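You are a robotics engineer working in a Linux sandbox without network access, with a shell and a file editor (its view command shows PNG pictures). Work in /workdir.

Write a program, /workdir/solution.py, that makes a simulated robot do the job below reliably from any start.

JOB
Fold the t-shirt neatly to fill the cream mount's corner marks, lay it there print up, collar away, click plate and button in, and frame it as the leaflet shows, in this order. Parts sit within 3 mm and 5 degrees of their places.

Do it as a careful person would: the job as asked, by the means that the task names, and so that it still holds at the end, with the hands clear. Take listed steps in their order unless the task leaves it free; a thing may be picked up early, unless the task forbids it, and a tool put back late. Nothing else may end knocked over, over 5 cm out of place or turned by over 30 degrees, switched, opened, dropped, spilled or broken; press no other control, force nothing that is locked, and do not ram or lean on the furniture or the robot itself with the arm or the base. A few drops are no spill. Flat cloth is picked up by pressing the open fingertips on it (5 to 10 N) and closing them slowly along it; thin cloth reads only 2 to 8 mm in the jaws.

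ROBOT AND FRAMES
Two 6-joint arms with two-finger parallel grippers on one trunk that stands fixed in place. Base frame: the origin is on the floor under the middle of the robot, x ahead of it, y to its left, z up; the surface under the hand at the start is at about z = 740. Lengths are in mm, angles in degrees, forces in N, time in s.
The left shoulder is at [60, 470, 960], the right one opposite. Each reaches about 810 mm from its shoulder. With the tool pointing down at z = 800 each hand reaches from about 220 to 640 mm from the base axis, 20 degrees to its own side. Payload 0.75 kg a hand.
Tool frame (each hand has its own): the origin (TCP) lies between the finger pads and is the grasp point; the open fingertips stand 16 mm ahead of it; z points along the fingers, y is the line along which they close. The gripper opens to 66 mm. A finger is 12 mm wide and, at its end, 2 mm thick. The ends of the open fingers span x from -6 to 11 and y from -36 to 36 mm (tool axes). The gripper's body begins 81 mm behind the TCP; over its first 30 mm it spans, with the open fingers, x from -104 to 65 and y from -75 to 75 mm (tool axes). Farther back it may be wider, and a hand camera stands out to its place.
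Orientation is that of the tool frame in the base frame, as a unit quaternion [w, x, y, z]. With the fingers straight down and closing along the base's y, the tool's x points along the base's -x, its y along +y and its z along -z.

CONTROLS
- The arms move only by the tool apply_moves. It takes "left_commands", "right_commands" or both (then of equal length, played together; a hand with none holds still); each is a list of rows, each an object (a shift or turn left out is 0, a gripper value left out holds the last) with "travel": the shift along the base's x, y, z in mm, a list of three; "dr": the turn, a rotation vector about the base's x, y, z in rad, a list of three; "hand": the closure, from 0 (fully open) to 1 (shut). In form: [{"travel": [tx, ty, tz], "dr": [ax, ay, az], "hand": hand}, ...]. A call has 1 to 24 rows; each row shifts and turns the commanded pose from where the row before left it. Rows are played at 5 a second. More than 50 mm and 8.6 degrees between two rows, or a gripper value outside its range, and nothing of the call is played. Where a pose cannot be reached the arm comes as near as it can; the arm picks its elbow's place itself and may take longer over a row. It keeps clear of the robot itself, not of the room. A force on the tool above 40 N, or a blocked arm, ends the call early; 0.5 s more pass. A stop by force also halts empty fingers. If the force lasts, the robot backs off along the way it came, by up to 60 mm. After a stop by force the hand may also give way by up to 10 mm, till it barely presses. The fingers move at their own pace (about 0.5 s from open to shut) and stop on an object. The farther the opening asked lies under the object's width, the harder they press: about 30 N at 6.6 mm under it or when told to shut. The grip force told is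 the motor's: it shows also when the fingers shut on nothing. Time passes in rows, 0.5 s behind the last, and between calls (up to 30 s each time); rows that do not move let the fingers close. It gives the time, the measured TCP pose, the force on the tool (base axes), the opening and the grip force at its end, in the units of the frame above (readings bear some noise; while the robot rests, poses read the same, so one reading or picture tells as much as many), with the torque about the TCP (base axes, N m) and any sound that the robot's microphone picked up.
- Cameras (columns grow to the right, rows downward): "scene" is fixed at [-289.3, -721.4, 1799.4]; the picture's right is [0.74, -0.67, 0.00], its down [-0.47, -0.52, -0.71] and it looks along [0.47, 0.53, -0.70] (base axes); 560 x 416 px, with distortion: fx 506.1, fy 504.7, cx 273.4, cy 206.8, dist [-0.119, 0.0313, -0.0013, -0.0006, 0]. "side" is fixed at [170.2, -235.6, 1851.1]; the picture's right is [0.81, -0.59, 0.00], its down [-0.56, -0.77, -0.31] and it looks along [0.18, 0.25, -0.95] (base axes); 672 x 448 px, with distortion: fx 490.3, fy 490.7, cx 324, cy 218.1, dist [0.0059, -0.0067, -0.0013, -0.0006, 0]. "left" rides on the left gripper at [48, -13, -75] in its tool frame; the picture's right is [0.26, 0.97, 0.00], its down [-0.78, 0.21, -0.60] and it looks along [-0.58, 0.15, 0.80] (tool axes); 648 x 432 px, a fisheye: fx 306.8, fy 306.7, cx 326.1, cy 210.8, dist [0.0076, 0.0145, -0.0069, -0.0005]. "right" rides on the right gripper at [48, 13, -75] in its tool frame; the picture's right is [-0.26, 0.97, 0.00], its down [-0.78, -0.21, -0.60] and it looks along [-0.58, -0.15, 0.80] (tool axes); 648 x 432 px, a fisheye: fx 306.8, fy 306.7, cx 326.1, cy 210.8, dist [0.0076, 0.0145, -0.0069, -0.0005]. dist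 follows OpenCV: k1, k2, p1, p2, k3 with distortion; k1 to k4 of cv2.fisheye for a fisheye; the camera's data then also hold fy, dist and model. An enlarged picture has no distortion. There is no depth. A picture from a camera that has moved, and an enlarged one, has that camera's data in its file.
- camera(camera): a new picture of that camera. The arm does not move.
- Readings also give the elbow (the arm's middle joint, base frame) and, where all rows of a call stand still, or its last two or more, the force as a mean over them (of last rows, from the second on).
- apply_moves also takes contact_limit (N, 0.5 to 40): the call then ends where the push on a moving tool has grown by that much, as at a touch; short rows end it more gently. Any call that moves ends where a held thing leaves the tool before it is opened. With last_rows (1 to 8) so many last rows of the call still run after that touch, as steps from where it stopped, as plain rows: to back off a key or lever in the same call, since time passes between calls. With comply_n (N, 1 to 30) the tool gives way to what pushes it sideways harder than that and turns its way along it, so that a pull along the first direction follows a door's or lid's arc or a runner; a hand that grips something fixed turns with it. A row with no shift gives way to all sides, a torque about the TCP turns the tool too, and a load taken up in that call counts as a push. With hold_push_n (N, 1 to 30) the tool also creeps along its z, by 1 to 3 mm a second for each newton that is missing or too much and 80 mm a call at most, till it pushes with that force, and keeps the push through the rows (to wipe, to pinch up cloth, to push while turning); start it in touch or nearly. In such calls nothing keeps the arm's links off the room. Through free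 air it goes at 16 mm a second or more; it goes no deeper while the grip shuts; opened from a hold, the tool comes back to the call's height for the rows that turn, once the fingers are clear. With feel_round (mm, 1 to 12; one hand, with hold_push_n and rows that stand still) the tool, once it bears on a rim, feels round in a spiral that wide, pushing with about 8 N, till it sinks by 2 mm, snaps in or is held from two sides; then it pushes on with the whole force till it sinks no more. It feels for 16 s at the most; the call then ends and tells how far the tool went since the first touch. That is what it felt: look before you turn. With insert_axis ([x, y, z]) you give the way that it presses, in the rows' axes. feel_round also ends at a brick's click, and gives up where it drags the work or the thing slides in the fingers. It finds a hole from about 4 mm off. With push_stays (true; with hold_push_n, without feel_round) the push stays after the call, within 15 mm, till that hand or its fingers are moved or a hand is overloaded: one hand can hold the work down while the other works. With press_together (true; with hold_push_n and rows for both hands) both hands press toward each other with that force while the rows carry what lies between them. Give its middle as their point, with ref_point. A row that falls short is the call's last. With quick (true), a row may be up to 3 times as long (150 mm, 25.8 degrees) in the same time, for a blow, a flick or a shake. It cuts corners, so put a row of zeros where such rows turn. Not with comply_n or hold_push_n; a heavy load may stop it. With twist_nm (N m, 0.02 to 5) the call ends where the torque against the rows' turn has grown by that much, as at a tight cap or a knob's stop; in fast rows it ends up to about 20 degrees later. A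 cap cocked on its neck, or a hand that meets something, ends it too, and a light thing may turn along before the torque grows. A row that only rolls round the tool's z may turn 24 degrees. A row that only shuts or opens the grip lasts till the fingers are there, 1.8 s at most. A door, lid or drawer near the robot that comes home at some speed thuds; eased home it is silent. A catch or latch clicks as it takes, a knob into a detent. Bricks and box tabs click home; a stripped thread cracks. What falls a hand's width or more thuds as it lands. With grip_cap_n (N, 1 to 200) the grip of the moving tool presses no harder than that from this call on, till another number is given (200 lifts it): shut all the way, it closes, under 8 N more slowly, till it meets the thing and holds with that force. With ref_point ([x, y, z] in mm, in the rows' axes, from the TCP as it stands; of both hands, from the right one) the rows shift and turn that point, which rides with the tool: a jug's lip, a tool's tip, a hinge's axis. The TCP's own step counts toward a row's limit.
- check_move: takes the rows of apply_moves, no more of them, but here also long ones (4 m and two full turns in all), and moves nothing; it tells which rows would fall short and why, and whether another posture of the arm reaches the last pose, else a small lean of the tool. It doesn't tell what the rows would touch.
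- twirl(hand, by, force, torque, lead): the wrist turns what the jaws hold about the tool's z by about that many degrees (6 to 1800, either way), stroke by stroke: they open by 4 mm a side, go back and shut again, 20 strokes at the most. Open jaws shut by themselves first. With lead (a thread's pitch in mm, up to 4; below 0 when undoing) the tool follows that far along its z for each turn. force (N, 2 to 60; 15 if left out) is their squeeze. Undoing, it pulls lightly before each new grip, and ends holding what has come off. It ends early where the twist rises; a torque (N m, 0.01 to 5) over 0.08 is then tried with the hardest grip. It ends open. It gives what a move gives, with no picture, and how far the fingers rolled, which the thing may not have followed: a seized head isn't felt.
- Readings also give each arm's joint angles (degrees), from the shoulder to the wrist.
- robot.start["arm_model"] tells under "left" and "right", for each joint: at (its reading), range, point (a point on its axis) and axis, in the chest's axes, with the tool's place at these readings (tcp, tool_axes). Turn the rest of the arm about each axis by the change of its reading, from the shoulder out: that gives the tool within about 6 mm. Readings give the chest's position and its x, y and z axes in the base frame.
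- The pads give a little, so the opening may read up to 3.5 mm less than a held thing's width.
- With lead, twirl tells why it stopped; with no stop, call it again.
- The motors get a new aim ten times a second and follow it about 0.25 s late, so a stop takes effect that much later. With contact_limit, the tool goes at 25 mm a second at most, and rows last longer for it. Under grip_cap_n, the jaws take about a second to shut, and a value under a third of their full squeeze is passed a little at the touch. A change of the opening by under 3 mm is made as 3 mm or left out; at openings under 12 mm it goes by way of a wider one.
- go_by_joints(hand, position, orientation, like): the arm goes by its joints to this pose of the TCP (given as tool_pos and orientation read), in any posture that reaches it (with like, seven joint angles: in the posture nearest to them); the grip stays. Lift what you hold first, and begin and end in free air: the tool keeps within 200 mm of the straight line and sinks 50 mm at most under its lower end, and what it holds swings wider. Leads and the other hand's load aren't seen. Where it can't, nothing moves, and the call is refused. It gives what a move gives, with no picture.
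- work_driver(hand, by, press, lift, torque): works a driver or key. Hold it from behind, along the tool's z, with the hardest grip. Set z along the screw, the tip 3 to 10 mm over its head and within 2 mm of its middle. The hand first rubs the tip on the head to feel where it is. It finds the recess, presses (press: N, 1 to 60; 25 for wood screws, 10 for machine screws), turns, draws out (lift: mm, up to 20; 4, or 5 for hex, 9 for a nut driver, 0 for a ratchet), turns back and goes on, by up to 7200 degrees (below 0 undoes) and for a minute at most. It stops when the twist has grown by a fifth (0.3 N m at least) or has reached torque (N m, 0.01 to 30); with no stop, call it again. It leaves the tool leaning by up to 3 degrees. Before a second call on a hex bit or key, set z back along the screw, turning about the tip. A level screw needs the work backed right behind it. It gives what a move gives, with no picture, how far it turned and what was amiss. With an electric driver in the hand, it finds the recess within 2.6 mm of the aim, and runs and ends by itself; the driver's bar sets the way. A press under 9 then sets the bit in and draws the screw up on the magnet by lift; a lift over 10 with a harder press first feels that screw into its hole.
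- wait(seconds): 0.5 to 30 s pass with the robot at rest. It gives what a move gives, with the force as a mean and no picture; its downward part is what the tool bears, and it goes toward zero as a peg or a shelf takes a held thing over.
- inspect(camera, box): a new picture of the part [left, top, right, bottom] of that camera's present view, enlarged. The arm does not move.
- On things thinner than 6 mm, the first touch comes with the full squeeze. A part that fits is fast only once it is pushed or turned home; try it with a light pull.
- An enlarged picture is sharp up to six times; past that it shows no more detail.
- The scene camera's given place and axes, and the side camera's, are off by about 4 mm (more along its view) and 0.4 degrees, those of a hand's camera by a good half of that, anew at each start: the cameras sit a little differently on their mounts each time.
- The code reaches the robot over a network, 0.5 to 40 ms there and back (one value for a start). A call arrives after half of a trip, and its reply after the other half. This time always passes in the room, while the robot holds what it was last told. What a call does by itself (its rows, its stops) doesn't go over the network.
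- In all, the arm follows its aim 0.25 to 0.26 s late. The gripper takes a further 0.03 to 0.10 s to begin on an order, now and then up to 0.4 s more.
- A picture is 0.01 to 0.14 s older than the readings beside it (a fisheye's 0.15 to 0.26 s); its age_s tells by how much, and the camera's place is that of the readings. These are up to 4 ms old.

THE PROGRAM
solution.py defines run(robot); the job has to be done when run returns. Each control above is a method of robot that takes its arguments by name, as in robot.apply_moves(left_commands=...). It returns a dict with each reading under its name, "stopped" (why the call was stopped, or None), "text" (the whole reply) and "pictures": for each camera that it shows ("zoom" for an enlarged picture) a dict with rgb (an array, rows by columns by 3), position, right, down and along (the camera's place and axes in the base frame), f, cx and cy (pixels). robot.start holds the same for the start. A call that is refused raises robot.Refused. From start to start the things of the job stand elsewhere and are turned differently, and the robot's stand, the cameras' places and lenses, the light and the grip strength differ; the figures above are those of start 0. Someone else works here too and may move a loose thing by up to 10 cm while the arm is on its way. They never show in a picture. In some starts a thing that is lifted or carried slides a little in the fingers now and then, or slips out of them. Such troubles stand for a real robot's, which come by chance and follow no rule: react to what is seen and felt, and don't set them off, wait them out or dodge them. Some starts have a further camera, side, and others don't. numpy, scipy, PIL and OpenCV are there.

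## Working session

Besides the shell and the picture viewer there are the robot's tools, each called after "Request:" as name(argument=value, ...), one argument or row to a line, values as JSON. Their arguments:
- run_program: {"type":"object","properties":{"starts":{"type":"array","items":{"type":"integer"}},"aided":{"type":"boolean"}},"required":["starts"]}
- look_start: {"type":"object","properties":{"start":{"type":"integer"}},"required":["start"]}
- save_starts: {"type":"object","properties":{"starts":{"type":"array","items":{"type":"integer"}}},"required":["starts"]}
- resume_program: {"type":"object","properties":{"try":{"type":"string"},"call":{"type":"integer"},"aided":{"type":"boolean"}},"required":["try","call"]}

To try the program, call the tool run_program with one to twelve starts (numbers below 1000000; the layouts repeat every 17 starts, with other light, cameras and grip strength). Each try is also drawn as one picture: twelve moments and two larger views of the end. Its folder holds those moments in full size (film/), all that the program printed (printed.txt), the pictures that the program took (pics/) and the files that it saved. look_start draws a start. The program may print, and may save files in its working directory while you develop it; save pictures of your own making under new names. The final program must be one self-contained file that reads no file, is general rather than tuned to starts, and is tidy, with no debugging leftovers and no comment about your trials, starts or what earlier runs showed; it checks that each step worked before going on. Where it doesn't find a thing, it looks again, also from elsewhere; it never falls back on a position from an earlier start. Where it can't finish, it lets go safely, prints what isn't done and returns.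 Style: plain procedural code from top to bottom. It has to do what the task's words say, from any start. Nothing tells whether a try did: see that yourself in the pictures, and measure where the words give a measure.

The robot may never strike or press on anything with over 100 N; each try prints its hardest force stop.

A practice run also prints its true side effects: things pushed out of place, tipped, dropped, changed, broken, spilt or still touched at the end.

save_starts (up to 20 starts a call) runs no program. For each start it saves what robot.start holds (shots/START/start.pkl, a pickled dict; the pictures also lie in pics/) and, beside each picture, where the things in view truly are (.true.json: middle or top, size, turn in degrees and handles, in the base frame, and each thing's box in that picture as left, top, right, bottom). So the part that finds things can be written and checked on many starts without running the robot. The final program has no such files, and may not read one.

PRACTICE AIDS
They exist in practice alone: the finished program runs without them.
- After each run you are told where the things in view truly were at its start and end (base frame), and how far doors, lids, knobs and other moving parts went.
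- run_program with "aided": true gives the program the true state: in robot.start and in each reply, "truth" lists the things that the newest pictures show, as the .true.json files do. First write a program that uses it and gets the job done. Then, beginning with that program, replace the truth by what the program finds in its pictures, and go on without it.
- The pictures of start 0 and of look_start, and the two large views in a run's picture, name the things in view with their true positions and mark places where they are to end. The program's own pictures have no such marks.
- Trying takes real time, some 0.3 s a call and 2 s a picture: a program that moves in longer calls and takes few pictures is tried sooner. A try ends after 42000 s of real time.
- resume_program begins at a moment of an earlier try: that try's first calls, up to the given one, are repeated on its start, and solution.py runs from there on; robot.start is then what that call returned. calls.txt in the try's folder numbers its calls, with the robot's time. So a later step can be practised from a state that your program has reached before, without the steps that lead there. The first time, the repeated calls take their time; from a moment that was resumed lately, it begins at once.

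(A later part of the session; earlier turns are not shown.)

```bash
cd /workdir; cat dev/base.py dev/p_1vision.py
```

```text
"""Folds the t-shirt onto the mount, clicks plate and button in and sets the frame round it."""
import re
from types import SimpleNamespace

import cv2
import numpy as np
from scipy.optimize import least_squares
from scipy.spatial import cKDTree
from scipy.spatial.transform import Rotation

HANDS = ('left', 'right')
SIDE = {'left': 1, 'right': -1}
UP = np.array([0.0, 0.0, 1.0])
TABLE = 740.0
BOARD = TABLE + 9
TIP = 16.0
UPPER_ARM, FOREARM, WRIST, ELBOW_SET = 305.9, 300.0, 199.8, 11.3
STIFFNESS = 1000 * np.array([230, 230, 200, 80, 80, 80])

robot = None
S = SimpleNamespace()


class Stuck(Exception):
    """A step of the job could not be done."""


# ---------------------------------------------------------------- geometry

def vec(*a):
    return np.array(a, float)


def norm(v):
    return float(np.linalg.norm(v))


def unit(v):
    return np.asarray(v, float) / max(norm(v), 1e-9)


def turn(rotation_vector):
    return Rotation.from_rotvec(rotation_vector).as_matrix()


def rotvec(R):
    return Rotation.from_matrix(R).as_rotvec()


def about_up(angle):
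    return turn(UP * np.radians(angle))


def heading(angle):
    return about_up(angle)[:, 0]


def angle_of(v):
    return float(np.degrees(np.arctan2(v[1], v[0])))


def nearest(angle, to, period=180):
    return to + (angle - to + period / 2) % period - period / 2


def level(p, z=TABLE):
    return vec(p[0], p[1], z)


def mirrored(half):
    return np.vstack([half, (half * (1, -1))[::-1]])


def attitude(yaw=0.0, lean=(0.0, 0.0)):
    """Fingers down, turned by yaw from closing along y, tips leaning toward lean (degrees, in x and y)."""
    return turn(np.radians([lean[1], -lean[0], 0.0])) @ about_up(yaw) @ np.diag([-1.0, 1.0, -1.0])


# ---------------------------------------------------------------- the arms

def shoulder(hand):
    return vec(60, 470 * SIDE[hand], 960)


def bearing(hand, p):
    return angle_of(np.asarray(p, float) - shoulder(hand))


def posture(hand, p, R):
    """Elbow and wrist for a tool pose, and the arm's margin to being stretched out or straight in the wrist."""
    wrist = p - WRIST * R[:, 2]
    w = wrist - shoulder(hand)
    d, outward = norm(w), unit(level(w, 0))
    spread = np.arccos(np.clip((UPPER_ARM ** 2 + d * d - FOREARM ** 2) / (2 * UPPER_ARM * d), -1, 1))
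    tilt = np.arctan2(norm(w[:2]), w[2]) - spread
    elbow = shoulder(hand) + UPPER_ARM * (np.sin(tilt) * outward + np.cos(tilt) * UP)
    forearm_lean, tool_lean = (np.degrees(np.arctan2(v @ outward, -v[2])) for v in (wrist - elbow, R[:, 2]))
    return elbow, wrist, min(UPPER_ARM + FOREARM - 4 - d, 4 * (67 + ELBOW_SET - np.degrees(tilt)), forearm_lean - tool_lean)


def arm_effects(hand, p, R, point):
    """Shift of a point on the tool and turn of the tool, for a radian of each joint and a mm of the arm's foot."""
    elbow, wrist, _ = posture(hand, p, R)
    across, forearm = heading(bearing(hand, wrist) + 90), unit(wrist - elbow)
    axes = [(shoulder(hand), UP), (shoulder(hand), across), (elbow, across), (wrist, forearm),
            (wrist, unit(np.cross(forearm, R[:, 2]))), (wrist, R[:, 2])]
    return np.c_[np.transpose([np.r_[np.cross(axis, point - origin), axis] for origin, axis in axes]), np.eye(6, 3)]


def offset_pose(hand, p, R, sign):
    """From a pose as read to the true one (sign 1) or back (sign -1)."""
    x = sign * arm_effects(hand, p, R, p) @ S.arm_error[hand]
    return p + x[:3], turn(x[3:]) @ R


def read_pose(hand):
    w, x, y, z = S.now[hand + '_orientation']
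    return vec(*S.now[hand + '_tool_pos']), Rotation.from_quat([x, y, z, w]).as_matrix()


def pose(hand):
    """True place of the fingertips' middle, and attitude."""
    p, R = offset_pose(hand, *read_pose(hand), 1)
    return p + TIP * R[:, 2], R


def tip_of(hand):
    return pose(hand)[0]


def aim_of(hand):
    return S.aim[hand][0]


def force(hand):
    return vec(*S.now[hand + '_contact_force'])


def gap(hand):
    return S.now[hand + '_finger_gap']


def note(reply):
    S.now.update({k: v for k, v in reply.items() if k != 'pictures'})
    S.clicks += bool(re.search(r'heard.*(snap|click)', reply['text']))
    return reply


def command_for(hand, p, R, push):
    """The pose to command so that the arm comes to read p, R while its fingertips push down with a force.

    It leads by the joints' sag, by their friction and by how far they yield to that force.
    """
    J = arm_effects(hand, p, R, p)[:, :6]
    before, Q = S.reading[hand]
    weights = np.repeat([1, 200], 3)
    turned = np.linalg.lstsq(J * weights[:, None], np.r_[p - before, rotvec(R @ Q.T)] * weights, rcond=0.02)[0]
    S.sense[hand], S.reading[hand] = np.clip(S.sense[hand] + np.degrees(turned) / 0.12, -1, 1), (p, R)
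    elbow, wrist, _ = posture(hand, p, R)
    reach, forearm = norm((wrist - shoulder(hand))[:2]), norm((wrist - elbow)[:2])
    sag, play = vec(0, -0.0024 * reach, -0.002 * forearm, 0, 0, 0), vec(0.28, 0.0013 * reach, 0.0019 * forearm, 0.06, 0.12, 0.28)
    yielded = -push * arm_effects(hand, p, R, p + TIP * R[:, 2])[2, :6] / STIFFNESS
    lead = J @ (np.radians(sag + play * S.sense[hand]) + yielded)
    return p + lead[:3], turn(lead[3:]) @ R


def take_stand(hand, keep_aim=False):
    """Reckons the next rows from where the hand has got to."""
    if not keep_aim:
        S.aim[hand], S.push[hand] = pose(hand), 0.0
    S.reading[hand] = read_pose(hand)
    S.sent[hand] = command_for(hand, *read_pose(hand), S.push[hand])


def begin(given):
    global robot
    robot = given
    S.now, S.reading, S.sent, S.aim, S.opening, S.push = {}, {}, {}, {}, {}, {}
    S.sense = {h: np.zeros(6) for h in HANDS}
    S.arm_error = {h: np.zeros(9) for h in HANDS}
    S.lens_error = {name: np.zeros(6) for name in robot.start['pictures']}
    S.cameras = {name: {**c, 'rgb': None, 'size': c['rgb'].shape[1::-1]} for name, c in robot.start['pictures'].items()}
    S.tint = {name: tint_of(c) for name, c in robot.start['pictures'].items()}
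    S.clicks, S.shirt_laid, S.seen = 0, False, {}
    note(robot.start)
    for h in HANDS:
        take_stand(h)
        S.opening[h] = min(gap(h), 66.0)


def spare_reach(hand, tip, R):
    return posture(hand, tip - TIP * R[:, 2], R)[2]


def within_reach(hand, tip, R):
    """The attitude, leant outward or inward as little as the arm needs to get to this point."""
    axis, leant = heading(bearing(hand, tip) - 90), []
    for angle in sorted(range(-35, 55), key=abs):
        leant.append(turn(np.radians(angle) * axis) @ R)
        if spare_reach(hand, tip, leant[-1]) > 8:
            return leant[-1]
    return max(leant, key=lambda each: spare_reach(hand, tip, each))


def way(tip=None, R=None, opening=None, push=0.0, speed=240.0, rows=1):
    """A waypoint of the fingertips; place, attitude and opening stay as they are if left out."""
    return SimpleNamespace(state=(tip, R, opening, push), speed=speed, rows=rows)


def wrist_turn(hand, start, end):
    """The turn about the vertical between two poses, the way round that the wrist's range allows."""
    first, last = (nearest(angle_of(-R[:, 0]), bearing(hand, tip), 360) for tip, R, *_ in (start, end))
    return last - first


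def plan(legs):
    """Poses, openings and pushes, row by row, for legs that each give a waypoint by hand. The hands keep in step."""
    hands = [h for h in HANDS if any(h in leg for leg in legs)]
    at = {h: (*S.aim[h], S.opening[h], S.push[h]) for h in hands}
    steps = []
    for leg in legs:
        to = {**at, **{h: tuple(old if new is None else new for old, new in zip(at[h], w.state)) for h, w in leg.items()}}
        spin = {h: wrist_turn(h, at[h], to[h]) for h in hands}
        lean = {h: rotvec(about_up(-spin[h]) @ to[h][1] @ at[h][1].T) for h in hands}
        n = int(np.ceil(max(max(w.rows, norm(to[h][0] - at[h][0]) * 5 / w.speed - 1e-6, np.hypot(spin[h], np.degrees(norm(lean[h]))) / 8)
                            for h, w in leg.items())))
        for s in np.arange(1, n + 1) / n:
            step = {}
            for h in hands:
                tip, opening, push = (at[h][i] + s * (to[h][i] - at[h][i]) for i in (0, 2, 3))
                step[h] = (tip, within_reach(h, tip, about_up(s * spin[h]) @ turn(s * lean[h]) @ at[h][1]), opening, push)
            steps.append(step)
        at = to
    return steps


def rows_for(step):
    """Command rows by hand that lead to one planned step, each within a row's limits."""
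    moves = {}
    for h, (tip, R, opening, push) in step.items():
        p, Q = command_for(h, *offset_pose(h, tip - TIP * R[:, 2], R, -1), push)
        moves[h] = (p - S.sent[h][0], rotvec(Q @ S.sent[h][1].T), 1 - float(np.clip(opening, 0, 66)) / 66)
        S.sent[h], S.aim[h], S.opening[h], S.push[h] = (p, Q), (tip, R), opening, push
    n = 1 + int(max(max(norm(shift) / 49.9, np.degrees(norm(spin)) / 8.55) for shift, spin, _ in moves.values()))
    return n * [{h: {'travel': (shift / n).tolist(), 'dr': (spin / n).tolist(), 'hand': closure}
                 for h, (shift, spin, closure) in moves.items()}]


def move(legs, **options):
    """Plays the legs, going on past any step that falls short. False if the robot was stopped."""
    steps = plan(legs)
    hands = list(steps[0])
    while steps:
        rows = [(index, row) for index, step in enumerate(steps) for row in rows_for(step)]
        for played in (rows[first:first + 24] for first in range(0, len(rows), 24)):
            reply = note(robot.apply_moves(**{h + '_commands': [row[h] for _, row in played] for h in hands}, **options))
            short = re.search(r'out of reach.*?row (\d+)', reply['text'])
            if short or reply['stopped']:
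                break
        for h in hands:
            take_stand(h, keep_aim=not reply['stopped'])
        if reply['stopped']:
            return False
        steps = steps[played[int(short[1]) - 1 if short else -1][0] + 1:]
    return True


def go(hand, *ways, **options):
    return move([{hand: w} for w in ways], **options)


def go_both(*pairs, **options):
    return move([dict(zip(HANDS, pair)) for pair in pairs], **options)


def settle(*hands, within=1.5, degrees=1.0, rounds=3):
    """Goes on toward their aims till the hands rest there."""
    for _ in range(rounds):
        off = [h for h in hands if norm((aim_of(h) - tip_of(h)) * (1, 1, 0.6)) > within
               or np.degrees(norm(rotvec(S.aim[h][1] @ pose(h)[1].T))) > degrees]
        if not off or not move([{h: way() for h in off}]):
            break


def home_in(hand, tip, R, within=0.6):
    """Comes down to a pose, each time by the same way, so that the joints' friction errs alike and can be allowed for."""
    aside = 5 * heading(bearing(hand, tip) + 135)
    for _ in range(3):
        go(hand, way(tip + aside + 8 * UP, R), way(), way(tip + 8 * UP), way(tip, speed=20))
        if norm((tip_of(hand) - tip)[:2]) < within:
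            break
    S.aim[hand] = level(tip_of(hand), tip[2]), pose(hand)[1]


# ---------------------------------------------------------------- cameras

def project(c, points):
    d = np.asarray(points, float) - c['position']
    x, y, z = d @ c['right'], d @ c['down'], d @ c['along']
    k = c.get('dist')
    if c.get('model') == 'fisheye':
        r = np.maximum(np.hypot(x, y), 1e-9)
        t = np.minimum(np.arctan2(r, z), 1.5)
        g = t * (1 + k[0] * t ** 2 + k[1] * t ** 4 + k[2] * t ** 6 + k[3] * t ** 8) / r
        u, v = x * g, y * g
    else:
        z = np.maximum(z, 1e-3)
        u, v = x / z, y / z
        if k is not None:
            r2 = np.minimum(u * u + v * v, 1.5)
            g = 1 + k[0] * r2 + k[1] * r2 ** 2 + k[4] * r2 ** 3
            u, v = (u * g + 2 * k[2] * u * v + k[3] * (r2 + 2 * u * u),
                    v * g + k[2] * (r2 + 2 * v * v) + 2 * k[3] * u * v)
    return np.stack([c['f'] * u + c['cx'], c.get('fy', c['f']) * v + c['cy']], -1)


def sample(image, uv, border=np.nan):
    flat = np.asarray(uv, np.float32).reshape(len(uv), -1, 2)
    values = cv2.remap(image, flat[..., 0], flat[..., 1], cv2.INTER_LINEAR, borderValue=border)
    return values.reshape(uv.shape[:-1] + image.shape[2:])


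def moved(c, x):
    R = turn(x[3:])
    return {**c, 'position': c['position'] + x[:3], **{k: R @ c[k] for k in ('right', 'down', 'along')}}


def tint_of(c):
    """Gains that give the table its usual green in a camera's pictures."""
    rgb = chart(c, vec(450, 0, TABLE), (200, 450), 4.0).rgb
    red, warm = hues(rgb)
    table = (abs(warm - red - 0.36) < 0.2) & (rgb[..., 1] > 50) & (rgb.max(-1) < 240)
    return np.exp([-np.median(np.r_[red[table] + 0.2, 0]), 0, np.median(np.r_[warm[table] - 0.15, 0])])


def corrected(name, c):
    """A picture without its colour cast and with its camera at the calibrated pose."""
    x = S.lens_error[name]
    if name in HANDS:
        p, R = read_pose(name)
        x = np.r_[R @ x[:3], R @ x[3:]] + arm_effects(name, p, R, c['position']) @ S.arm_error[name]
    if c['rgb'] is not None:
        c = {**c, 'rgb': np.where(c['rgb'] < 254, np.minimum(c['rgb'] * S.tint[name] + 0.5, 255), 255).astype(np.uint8)}
    return moved(c, x)


def picture(name):
    """A new picture. A hand's camera lags, so its arm is given time to come to rest."""
    if name in HANDS:
        note(robot.wait(seconds=0.5))
        take_stand(name, keep_aim=True)
    return corrected(name, robot.camera(camera=name)['pictures'][name])


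def enlarged(name, c, centre, half, axes=np.eye(3)):
    """An enlarged picture of a square in the plane of the first two axes, from the camera that c describes."""
    size = vec(*S.cameras[name]['size'])
    uv = project(c, centre + half * vec([1, 1, 0], [1, -1, 0], [-1, 1, 0], [-1, -1, 0]) @ axes.T)
    box = np.r_[np.clip(uv.min(0), 0, size - 40), np.clip(uv.max(0), 40, size)]
    return corrected(name, robot.inspect(camera=name, box=[int(v) for v in box])['pictures']['zoom'])


def fixed_cameras():
    """Names of the fixed cameras; first the overhead one, which looks down most steeply."""
    return sorted(set(S.cameras) - set(HANDS), key=lambda name: S.cameras[name]['along'][2])


def view(name, centre, half):
    return enlarged(name, corrected(name, S.cameras[name]), centre, half)


def chart(c, centre, half, step=1.0, axes=np.eye(3)):
    """The picture laid onto the plane through centre; rows go along the first axis, columns along the second."""
    s, t = (np.arange(-h, h + step / 2, step) for h in np.broadcast_to(half, 2))
    points = centre + np.stack(np.meshgrid(s, t, [0.0], indexing='ij'), -1)[:, :, 0] @ axes.T
    return SimpleNamespace(rgb=sample(c['rgb'], project(c, points), 0), points=points, step=step)


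def square_to(eye, centre):
    """Axes of the plane through a point that lies square to the line of sight; the third points at the eye."""
    toward = unit(eye - centre)
    across = unit(np.cross(UP, toward))
    return np.c_[np.cross(across, toward), across, toward]


def hues(rgb):
    """Logarithms of red over green and of green over blue."""
    v = np.log(cv2.blur(rgb.astype(np.float32), (3, 3)) + 2)
    return v[..., 0] - v[..., 1], v[..., 1] - v[..., 2]


def yellow(rgb):
    red, warm = hues(rgb)
    return (red > -0.07) & (warm - 0.7 * red > 0.42) & (rgb.max(-1) > 40)


def green(rgb):
    red, warm = hues(rgb)
    return (warm - red > 0.19) & (red < -0.04)


def blue(rgb):
    return (hues(rgb)[1] < -0.15) & (rgb[..., 2] > 30)


def white(rgb):
    red, warm = hues(rgb)
    return (abs(warm - red) < 0.19) & (abs(red) < 0.12) & (rgb[..., 1] > 70)


def pale(rgb):
    red, warm = hues(rgb)
    return (red > -0.08) & (red < 0.25) & (abs(warm - 0.7 * red - 0.1) < 0.3) & (rgb[..., 1] > 0.45 * np.percentile(rgb[..., 1], 99))


def disc(n):
    return cv2.getStructuringElement(cv2.MORPH_ELLIPSE, (int(n) | 1, int(n) | 1))


def opened(mask, n):
    return cv2.morphologyEx(mask.astype(np.uint8), cv2.MORPH_OPEN, disc(n)) > 0


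def closed(mask, n):
    return cv2.morphologyEx(mask.astype(np.uint8), cv2.MORPH_CLOSE, disc(n)) > 0


def outlines(m, mask):
    """Outlines of the patches of a mask on a chart, in the base frame, the largest first."""
    found = cv2.findContours(mask.astype(np.uint8), cv2.RETR_LIST, cv2.CHAIN_APPROX_NONE)[0]
    return [m.points[line[:, 0, 1], line[:, 0, 0]] for line in sorted(found, key=cv2.contourArea, reverse=True)]


def area(line):
    return cv2.contourArea(line[:, :2].astype(np.float32))


def box_round(line, toward=0.0):
    """The tightest rectangle round an outline: middle, yaw (the one nearest to toward), length and width."""
    yaw = nearest(cv2.minAreaRect(line[:, :2].astype(np.float32))[2], toward, 90)
    local = line @ about_up(yaw)
    length, width = np.ptp(local[:, :2], axis=0)
    return SimpleNamespace(middle=about_up(yaw) @ (local.min(0) + local.max(0)) / 2, yaw=yaw, length=length, width=width)


def off_box(half):
    return lambda q: (abs(q[..., :2]) - half).max(-1)


def best_match(m, mask, bands, reach, turn_step):
    """Where and how turned a pattern matches a mask best. bands gives its parts, each with what a full cover of it scores."""
    s = np.arange(-reach, reach + m.step / 2, m.step)
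    grid = np.stack(np.meshgrid(s, s, [0.0], indexing='ij'), -1)[:, :, 0]
    best = SimpleNamespace(score=-np.inf)
    for yaw in range(-90, 90, turn_step):
        weights = sum(worth * band / band.sum() for worth, band in bands(grid @ about_up(yaw)))
        score = cv2.filter2D(mask.astype(np.float32), -1, weights, borderType=cv2.BORDER_REPLICATE)
        if score.max() > best.score:
            best = SimpleNamespace(score=score.max(), middle=m.points[np.unravel_index(score.argmax(), score.shape)], R=about_up(yaw))
    return best


def fit_solid(views, distance, height, top, R, spreads, scale):
    """Pose of an upright prism whose silhouette fits the outlines seen from each eye, and the outlines' misses.

    distance tells how far points lie outside its cross-section; spreads, how far off the first guess may be.
    """
    eyes = np.vstack([np.broadcast_to(eye, line.shape) for eye, line in views])
    rays = np.vstack([line for _, line in views]) - eyes

    def misses(x, use):
        Q = turn(x[3:]) @ R
        start, ahead = (eyes[use] - top - x[:3]) @ Q, rays[use] @ Q
        return np.min([distance(start - ahead * (start[:, 2:] + depth) / ahead[:, 2:])
                       for depth in np.linspace(0, height, 7 if height else 1)], 0)

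    def softened(y, use, tolerance):
        off = misses(y, use)
        return np.r_[np.sign(off) * np.sqrt(np.log1p((off / tolerance) ** 2) * 30 / max(len(off), 1)) * tolerance / scale, y / spreads]

    x, every = np.zeros(6), slice(None)
    for tolerance in (4 * scale, 2 * scale, scale):
        x = least_squares(softened, x, args=(abs(misses(x, every)) < 5 * tolerance, tolerance), x_scale=spreads, ftol=1e-4).x
    return SimpleNamespace(top=top + x[:3], R=turn(x[3:]) @ R, misses=abs(misses(x, every)))
```

```bash
cd /workdir; cat dev/p_2calib.py dev/p_3things.py
```

```text
# ---------------------------------------------------------------- the mount, and calibration by it

MOUNT = vec(135, 95)
MARKS = vec(90, 76.2)


def on_mount(x, y, z=BOARD):
    return level(S.mount + vec(x, y, 0), z)


def spot_mount(c, centre, half):
    """Middle of the pale rectangle of the mount's size, or None."""
    m = chart(c, centre, half, 4.0)
    mask = pale(m.rgb).astype(np.float32)
    inner, outer = (tuple(int(v) for v in (MOUNT[::-1] + rim) / 2) for rim in (0, 20))
    inside, whole = (cv2.boxFilter(mask, -1, k, normalize=False, borderType=cv2.BORDER_CONSTANT) for k in (inner, outer))
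    score = inside / np.prod(inner) - (whole - inside) / (np.prod(outer) - np.prod(inner))
    return m.points[np.unravel_index(score.argmax(), score.shape)] if score.max() > 0.55 else None


def mount_lines():
    """Points along the mount's edges and corner marks, the ways across them, and which lie on marks."""
    points, across, marks = [], [], []
    for corner in vec([1, 1], [-1, 1], [-1, -1], [1, -1]):
        for axis in np.eye(2):
            along = corner * axis[::-1]
            for half, inward, mark in ((MOUNT, np.linspace(6, MOUNT @ abs(along) - 4, 12), False),
                                       (MARKS, np.linspace(4, 13, 4), True)):
                points += [on_mount(*(corner * half - along * s)) for s in inward]
                across += len(inward) * [np.r_[corner * axis, 0]]
                marks += len(inward) * [mark]
    return np.array(points), np.array(across), np.array(marks)


def sight_mount(c, x):
    """How far a picture's camera stands off its pose, refined from x on the mount's edges and marks; or None."""
    shade = cv2.GaussianBlur(c['rgb'][..., 0].astype(np.float32), (0, 0), 0.7)
    fingers = opened(closed((c['rgb'].max(2) < 100) & ~green(c['rgb']), 3), 11)
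    shade[cv2.dilate(fingers.astype(np.uint8), disc(7)) > 0] = np.nan
    points, across, marks = mount_lines()
    index = np.arange(len(points))
    for reach in (16, 8, 5, 3, 3):
        seen = moved(c, x)
        uv = project(seen, points)
        normal = (project(seen, points + np.cross(across, UP)) - uv)[:, ::-1] * (1, -1)
        normal *= np.sign(((project(seen, points + across) - uv) * normal).sum(1, keepdims=True))
        normal /= np.maximum(np.linalg.norm(normal, axis=1, keepdims=True), 1e-9)
        s = np.arange(-reach - 3, reach + 3.1, 0.5)
        probe = sample(shade, uv[:, None] + s[:, None] * normal[:, None])
        score = np.nan_to_num(np.where(marks[:, None], np.minimum(probe[:, :-12], probe[:, 12:]) - probe[:, 6:-6],
                                       probe[:, 4:-8] - probe[:, 8:-4]))
        k = np.clip(score.argmax(1), 1, score.shape[1] - 2)
        before, peak, after = (score[index, k + i] for i in (-1, 0, 1))
        found = uv + normal * (s[k + 6] + 0.25 * np.clip((before - after) / (before - 2 * peak + after - 1e-6), -2, 2))[:, None]
        use = (peak > 20) & (~marks | (reach < 6))

        def misses(y):
            return np.r_[((project(moved(c, y), points[use]) - found[use]) * normal[use]).sum(1), y[:3] / 60, y[3:] / 0.3]

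        fit = least_squares(misses, x, loss='cauchy', f_scale=reach / 6, x_scale=[1, 1, 1, 0.005, 0.005, 0.005])
        x = fit.x
    good = abs(fit.fun[:-6]) < 0.7
    if good.sum() < 60 or marks[use][good].sum() < 8 or norm(x[:3]) > 32:
        return None
    return SimpleNamespace(off=x, covariance=0.5 ** 2 * np.linalg.inv(fit.jac.T @ fit.jac + 1e-9 * np.eye(6)), points=good.sum())


def sight_mount_afar(c):
    """The same for a camera that may be some degrees off, or see only a part of the mount."""
    found = spot_mount(c, S.mount, 330)
    guesses = [S.mount] if found is None else [found + vec(x, 0, 0) for x in (0, -20, 20)]
    fits = [sight_mount(c, np.r_[0, 0, 0, np.cross(unit(each - c['position']), unit(S.mount - c['position']))]) for each in guesses]
    return max(filter(None, fits), key=lambda fit: fit.points, default=None)


def sight_fingers(hand, pictures):
    """Shift of a hand's camera in tool axes, judged by where the open fingers' corners show; or None."""
    c, (p, R) = pictures[-1], read_pose(hand)
    shade = np.max([each['rgb'][..., 1] for each in pictures], 0).astype(np.float32)
    corners = p + vec([8.7, gap(hand) / 2 + 1, TIP], [8.7, -gap(hand) / 2 - 1, TIP]) @ R.T
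    window = np.stack(np.meshgrid(*2 * [np.arange(-26, 26, 0.25)]), -1)
    found = []
    for corner in corners:
        uv = project(c, corner)
        ahead = window @ unit(project(c, corner + R @ vec(1, 0, 1)) - uv)
        patch = sample(shade, uv + window, 0)
        dark = opened(patch < (np.percentile(patch, 5) + np.percentile(patch[ahead > 5], 15)) / 2, 5)
        if not dark.any():
            return None
        found.append(uv + window[dark & (ahead > ahead[dark].max() - 0.5)].mean(0))
    fit = least_squares(lambda x: np.r_[(project(c, corners - R @ x) - found).ravel(), x / 10], np.zeros(3))
    return fit.x if abs(fit.fun).max() < 1.5 and norm(fit.x) < 9 else None


def sightings_by(hand, stands):
    """Sightings of the mount by a hand's camera, each with what the unknown errors would add to it."""
    sightings, pictures = [], []
    for tip in stands:
        if len(sightings) == 3:
            break
        go(hand, way(tip, attitude(angle_of(S.mount - tip) - 8 * SIDE[hand]), 66), way())
        c, (p, R) = picture(hand), read_pose(hand)
        pictures.append(c)
        sighting = sight_mount_afar(c)
        if sighting is not None:
            effects = np.c_[np.kron(np.eye(2), R), arm_effects(hand, p, R, c['position'])]
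            sightings.append((hand, 1, effects, sighting.off, sighting.covariance + np.diag(np.repeat([0.6, 0.0025], 3) ** 2)))
    if len(sightings) < 2:
        raise Stuck('the %s hand could not be calibrated on the mount' % hand)
    shift = sight_fingers(hand, pictures)
    if shift is not None:
        sightings.append((hand, 0, np.eye(3, 15), shift, 0.7 ** 2 * np.eye(3)))
    return sightings


def solve_errors(sightings):
    """Finds the mount's place and the errors of cameras and joints that explain the sightings best."""
    spreads = {'mount': vec(30, 30)}
    for name in S.cameras:
        spreads[name] = (np.repeat([2.5, 0.004, 0.015, 0.005, 0.04, 6], [3, 3, 1, 2, 3, 3]) if name in HANDS
                         else np.repeat([5, 0.008], 3))
    ends = dict(zip(spreads, np.cumsum([len(v) for v in spreads.values()])))
    columns = {name: slice(ends[name] - len(spreads[name]), ends[name]) for name in spreads}
    weight = np.diag(np.concatenate(list(spreads.values())) ** -2.0)
    pull = np.zeros(len(weight))
    for name, by_mount, effects, x, covariance in sightings:
        A = np.zeros((len(x), len(weight)))
        A[:, columns['mount']] = -by_mount * np.eye(len(x), 2)
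        A[:, columns[name]] = effects
        weight += A.T @ np.linalg.solve(covariance, A)
        pull += A.T @ np.linalg.solve(covariance, x)
    errors = np.linalg.solve(weight, pull)
    S.mount = S.mount + np.r_[errors[:2], 0]
    for name in S.cameras:
        S.lens_error[name] = errors[columns[name]][:6]
    for h in HANDS:
        S.arm_error[h] = errors[columns[h]][6:]
        take_stand(h)


def clearance(hand, tip, points):
    """How far an arm keeps from the overhead camera's lines of sight to some points."""
    elbow, wrist, _ = posture(hand, tip, attitude())
    eye = S.cameras[fixed_cameras()[0]]['position']
    arm = np.vstack([np.linspace(a, b, 8) for a, b in ((shoulder(hand), elbow), (elbow, wrist), (wrist, tip))])
    return np.linalg.norm(np.cross((arm - eye)[:, None], [unit(p - eye) for p in points]), axis=2).min()


def rest(hand):
    """The waypoint where a hand is out of the overhead camera's way, above all to the place being watched."""
    table = [vec(x, y, TABLE) for x in (250, 420, 600) for y in range(-450, 301, 75)]
    watched = [S.watched + vec(x, y, 0) for x in (-170, 0, 170) for y in (-170, 0, 170)]
    stands = ((170, 640, 1040), (70, 680, 1040), (260, 850, 950), (70, 910, 950), (330, 600, 1000), (480, 680, 950), (380, 880, 950))
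    tip = max((vec(x, y * SIDE[hand], z) for x, y, z in stands),
              key=lambda each: min(clearance(hand, each, table), 85) + 4 * min(clearance(hand, each, watched), 75))
    return way(tip, attitude(bearing(hand, tip) - 27 * SIDE[hand]))


def stand_back(*hands):
    move([{h: way(level(aim_of(h), max(aim_of(h)[2], 860))) for h in hands}, {h: rest(h) for h in hands}])


def calibrate():
    S.watched = vec(470, -250, TABLE)
    go_both([rest(h) for h in HANDS], [way(), way()])
    for name in 2 * fixed_cameras():
        S.mount = spot_mount(picture(name), vec(480, -100, BOARD), (340, 700))
        if S.mount is not None:
            break
    else:
        raise Stuck('the mount was not found')
    sightings = []
    for name in fixed_cameras():
        sighting = sight_mount_afar(view(name, S.mount, 200))
        if sighting is not None:
            sightings.append((name, 1, np.eye(6), sighting.off, sighting.covariance))
    y = max(S.mount[1] + 300, -60)
    stands = {'right': [on_mount(-150, 0, 920), on_mount(-20, -110, 930), vec(420, y - 100, 960)],
              'left': [vec(370, y, 990), vec(470, y + 10, 930), vec(330, y - 60, 920)]}
    for h in ('right', 'left'):
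        sightings += sightings_by(h, stands[h] + [tip + 70 * UP for tip in stands[h]])
        go(h, rest(h))
    solve_errors(sightings)


# ---------------------------------------------------------------- finding things

FRAME, FRAME_WALL, FRAME_HEIGHT = vec(150.5, 110.5), 13.6, 48.0
FRAME_TOP = TABLE + FRAME_HEIGHT
LABEL, BUTTON_RADIUS, PART_HEIGHT, PEG = vec(30, 8), 12.0, 10.0, 7.0
PART_TOP = TABLE + PEG + PART_HEIGHT
BUTTON_STANCES = ((0, 12.0), (32, 10.2), (93, 12.2), (180, 5.0))
LYING, HELD = vec(8, 8, 0.1, 0.001, 0.001, 0.05), vec(8, 8, 8, 0.05, 0.05, 0.05)


def spot_frame(c, centre, half):
    """Rough pose of the frame as it lies on the table, or None."""
    def bands(q):
        off = abs(off_box(FRAME)(q) + FRAME_WALL / 2)
        return (1, off < 6), (-1, abs(off - 14) < 5)

    top, foot = (chart(c, level(centre, z), half, 4.0) for z in (FRAME_TOP - 3, TABLE + 3))
    match = best_match(top, white(top.rgb) & white(foot.rgb), bands, 200, 3)
    return SimpleNamespace(top=level(match.middle, FRAME_TOP), R=match.R) if match.score > 0.3 else None


def sight_frame(cameras, guess, spreads):
    """The frame's pose, refined on its outline against the table, or None."""
    views = []
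    for name in cameras:
        c = view(name, guess.top, 215)
        m = chart(c, guess.top - 24 * UP, FRAME + 45, 0.7, about_up(angle_of(guess.R[:, 0])))
        lit = cv2.erode((m.rgb.max(-1) > 45).astype(np.uint8), disc(7))
        table = closed(opened(green(m.rgb), 3), 3)
        edge = table ^ np.roll(table, 1, 0) | table ^ np.roll(table, 1, 1)
        views.append((c['position'], m.points[edge & (lit > 0)][::4]))
    fit = fit_solid(views, off_box(FRAME), FRAME_HEIGHT, guess.top, guess.R, spreads, 0.5)
    return fit if (fit.misses < 1.2).sum() > 110 * len(views) else None


def lying_frame(name, guess):
    """The frame's pose where it lies, or None. Over the mount it may lie askew."""
    if abs(guess.top - S.mount)[1] < MOUNT[1] + abs(guess.R[1, :2]) @ FRAME:
        return sight_frame(fixed_cameras(), guess, HELD)
    return sight_frame([name], guess, LYING)


def find_frame(near=None):
    for name in 2 * fixed_cameras():
        found = near and lying_frame(name, near)
        if not found:
            guess = spot_frame(picture(name), on_mount(-20, 300), (260, 620))
            found = guess and lying_frame(name, guess)
        if found:
            return found
    raise Stuck('the frame was not found')


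def spot_button(c, centre, half, step=1.0):
    """Outline of the blue button, or None."""
    m = chart(c, centre, half, step)
    lines = [line for line in outlines(m, opened(closed(blue(m.rgb), 3 / step), 8 / step))
             if max(200, 1.1 * np.linalg.norm(line - line.mean(0), axis=1).max() ** 2) < area(line) < 1000]
    return min(lines, key=lambda line: norm(line.mean(0) - centre), default=None)


def spot_label(c, centre, half, step=1.0):
    """Outline of the plate's bright label within its dark rim, or None."""
    m = chart(c, centre, half, step)
    red = m.rgb[..., 0]
    brightest, coloured = cv2.dilate(red, disc(max(3 / step, 7))), ~green(m.rgb) & (red > 55)
    for share in (0.6, 0.75, 0.85, 0.45):
        for line in outlines(m, coloured & (red > share * brightest)):
            if 450 < area(line) < 1150:
                box = box_round(line)
                width, length = sorted((box.length, box.width))
                if abs(length - 2 * LABEL[0]) < 6 and 9 < width < 19 and area(line) > 0.8 * length * width:
                    return line
    return None


def spot_flank(c, centre, half, step=1.0):
    """Corners of the plate's dark flank, which is up when it lies on its side, with label or pegs beside it; or None."""
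    def bands(q):
        s, d = abs(q[..., 0]), abs(q[..., 1])
        return (1, (s < 31) & (d < 4.5)), (-1, (abs(s - 42) < 4) & (d < 5)), (-0.7, (s < 31) & (abs(d - 22) < 4))

    m = chart(c, centre, half, max(step, 0.8))
    match = best_match(m, ~green(m.rgb) & (abs(hues(m.rgb)[0]) < 0.25) & (m.rgb.max(-1) < 120), bands, 48, 4)
    coloured = sum(hues(chart(c, match.middle, (28, 16), 0.4, match.R).rgb)) > 0.35
    return match.middle + mirrored(vec([-32, 5], [32, 5])) @ match.R[:, :2].T if match.score > 0.8 and coloured.mean() > 0.008 else None


def peg_side(c, middle, yaw):
    """The way that the brown pegs point from a plate that lies on its side."""
    def brown(side):
        spots = [chart(c, middle + about_up(yaw) @ vec(s, 10 * side, -8), 5, 0.3, about_up(yaw)) for s in (-20, 20, -7, 7)]
        return np.dot([hues(m.rgb)[0].mean() for m in spots], (1, 1, -1, -1))

    say('pegs', brown(1), brown(-1))
    return max((1, -1), key=brown) * heading(yaw + 90)


def long_way(line):
    box = box_round(line)
    return box.middle, box.yaw + 90 * (box.width > box.length)


def sight_plate(c, line):
    """Pose of the plate's top from its label's outline, its first axis the way that the words run."""
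    middle, yaw = long_way(line)
    fit = min((fit_solid([(c['position'], line[::3])], off_box(LABEL), 0, middle, about_up(yaw) @ turn([roll, 0, 0]),
                         vec(5, 5, 5, 0.4, 0.1, 0.2), 0.2) for roll in (-0.5, 0, 0.5)),
              key=lambda each: np.minimum(each.misses, 0.5).mean())
    s, t = np.arange(-21, 21.1, 0.25), np.arange(-1.5, 1.6, 0.25)
    shade = sample(c['rgb'][..., 0].astype(np.float32),
                   project(c, fit.top + s[:, None, None] * fit.R[:, 0] + t[:, None] * fit.R[:, 1]), 0).mean(1)
    first_gap, last_gap = (shade[abs(s - at) < 0.9].mean() / shade[abs(abs(s - at) - 2.8) < 1.3].mean() for at in (-17, 17))
    if last_gap > first_gap:
        fit.R = fit.R @ about_up(180)
    say('words', round(abs(first_gap - last_gap), 2))
    return fit


def tangent_planes(c, line, ways):
    """Outward normals of the planes through the camera that touch an outline from some directions."""
    rays = line - c['position']
    ahead = unit(rays.mean(0))
    ways = ways - np.outer(np.dot(ways, ahead), ahead)
    normals = ways - np.outer((rays / (rays @ ahead)[:, None] @ ways.T).max(0), ahead)
    return normals / np.linalg.norm(normals, axis=1, keepdims=True)


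def fit_button(c, normals, middle, R, spreads):
    """The button with these axes, its disc shifted from middle so as to touch the planes best.

    Its cost tells how badly it fits, and whether the brown peg shows where it should.
    """
    slope = normals @ R[:, 2]
    extent = (BUTTON_RADIUS - 1) * np.sqrt(1 - np.minimum(slope ** 2, 1)) + (PART_HEIGHT / 2 - 1) * abs(slope) + 1
    off = wanted = normals @ (c['position'] - middle) - extent
    for tolerance in (30, 2, 1, 0.5, 0.25, 0.25, 0.25):
        weighted = normals.T * 12 / len(off) / (tolerance ** 2 + off ** 2) * max(tolerance / 0.25, 1) ** 2
        shift = np.linalg.solve(weighted @ normals + np.diag(spreads ** -2.0), weighted @ wanted)
        off = wanted - normals @ shift
    cost = 6 * np.log1p((off / 0.25) ** 2).mean() + norm(shift / spreads) ** 2 / 2
    peg = middle + shift - 9.5 * R[:, 2]
    if unit(c['position'] - peg) @ R[:, 2] < 0.25:
        cost += 2 if np.median(hues(chart(c, peg, 1.2, 0.3, square_to(c['position'], peg)).rgb)[0]) < 0.13 else -2
    return SimpleNamespace(top=middle + shift + PART_HEIGHT / 2 * R[:, 2], R=R, cost=cost)


def ground_under(p):
    """Height of what a part rests on at a place, and how well that is known."""
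    off = abs(p - S.mount)[:2]
    if S.shirt_laid and (off < MARKS + 3).all():
        return BOARD + 12, 8
    return (BOARD if (off < MOUNT).all() else TABLE), (4 if abs(max(off - MOUNT)) < 12 else 1.5)


def sight_button(c, line):
    """Pose of a button that stands on its peg, has tipped, stands on its rim or lies upside down."""
    normals = tangent_planes(c, line, [heading(angle) for angle in range(0, 360, 6)])
    ray, (ground, spread) = line.mean(0) - c['position'], ground_under(line.mean(0))
    fits = [fit_button(c, normals, c['position'] + ray * (ground + height - c['position'][2]) / ray[2],
                       about_up(yaw) @ turn([0, np.radians(tilt), 0]), vec(20, 20, spread))
            for tilt, height in BUTTON_STANCES for yaw in range(0, 360 if tilt % 180 else 1, 10)]
    best = min(fits[1:], key=lambda each: each.cost)
    say('costs', round(fits[0].cost, 2), round(best.cost, 2))
    return best if best.cost < 0.7 * fits[0].cost - 0.2 else fits[0]


def middle_of(part):
    return part.top - PART_HEIGHT / 2 * part.R[:, 2]


def tilt_of(thing):
    return float(np.degrees(np.arccos(np.clip(thing.R[2, 2], -1, 1))))


def find_hole(c, place):
    """The peg hole near where it is expected, or None."""
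    m = chart(c, place, 11, 0.2)
    red = m.rgb[..., 0]
    dots = [line.mean(0) for line in outlines(m, red < 0.55 * np.percentile(red, 70))
            if 9 < area(line) < 30 and np.ptp(line, axis=0).max() < 7]
    return min(dots, key=lambda dot: norm(dot - place), default=None)
```

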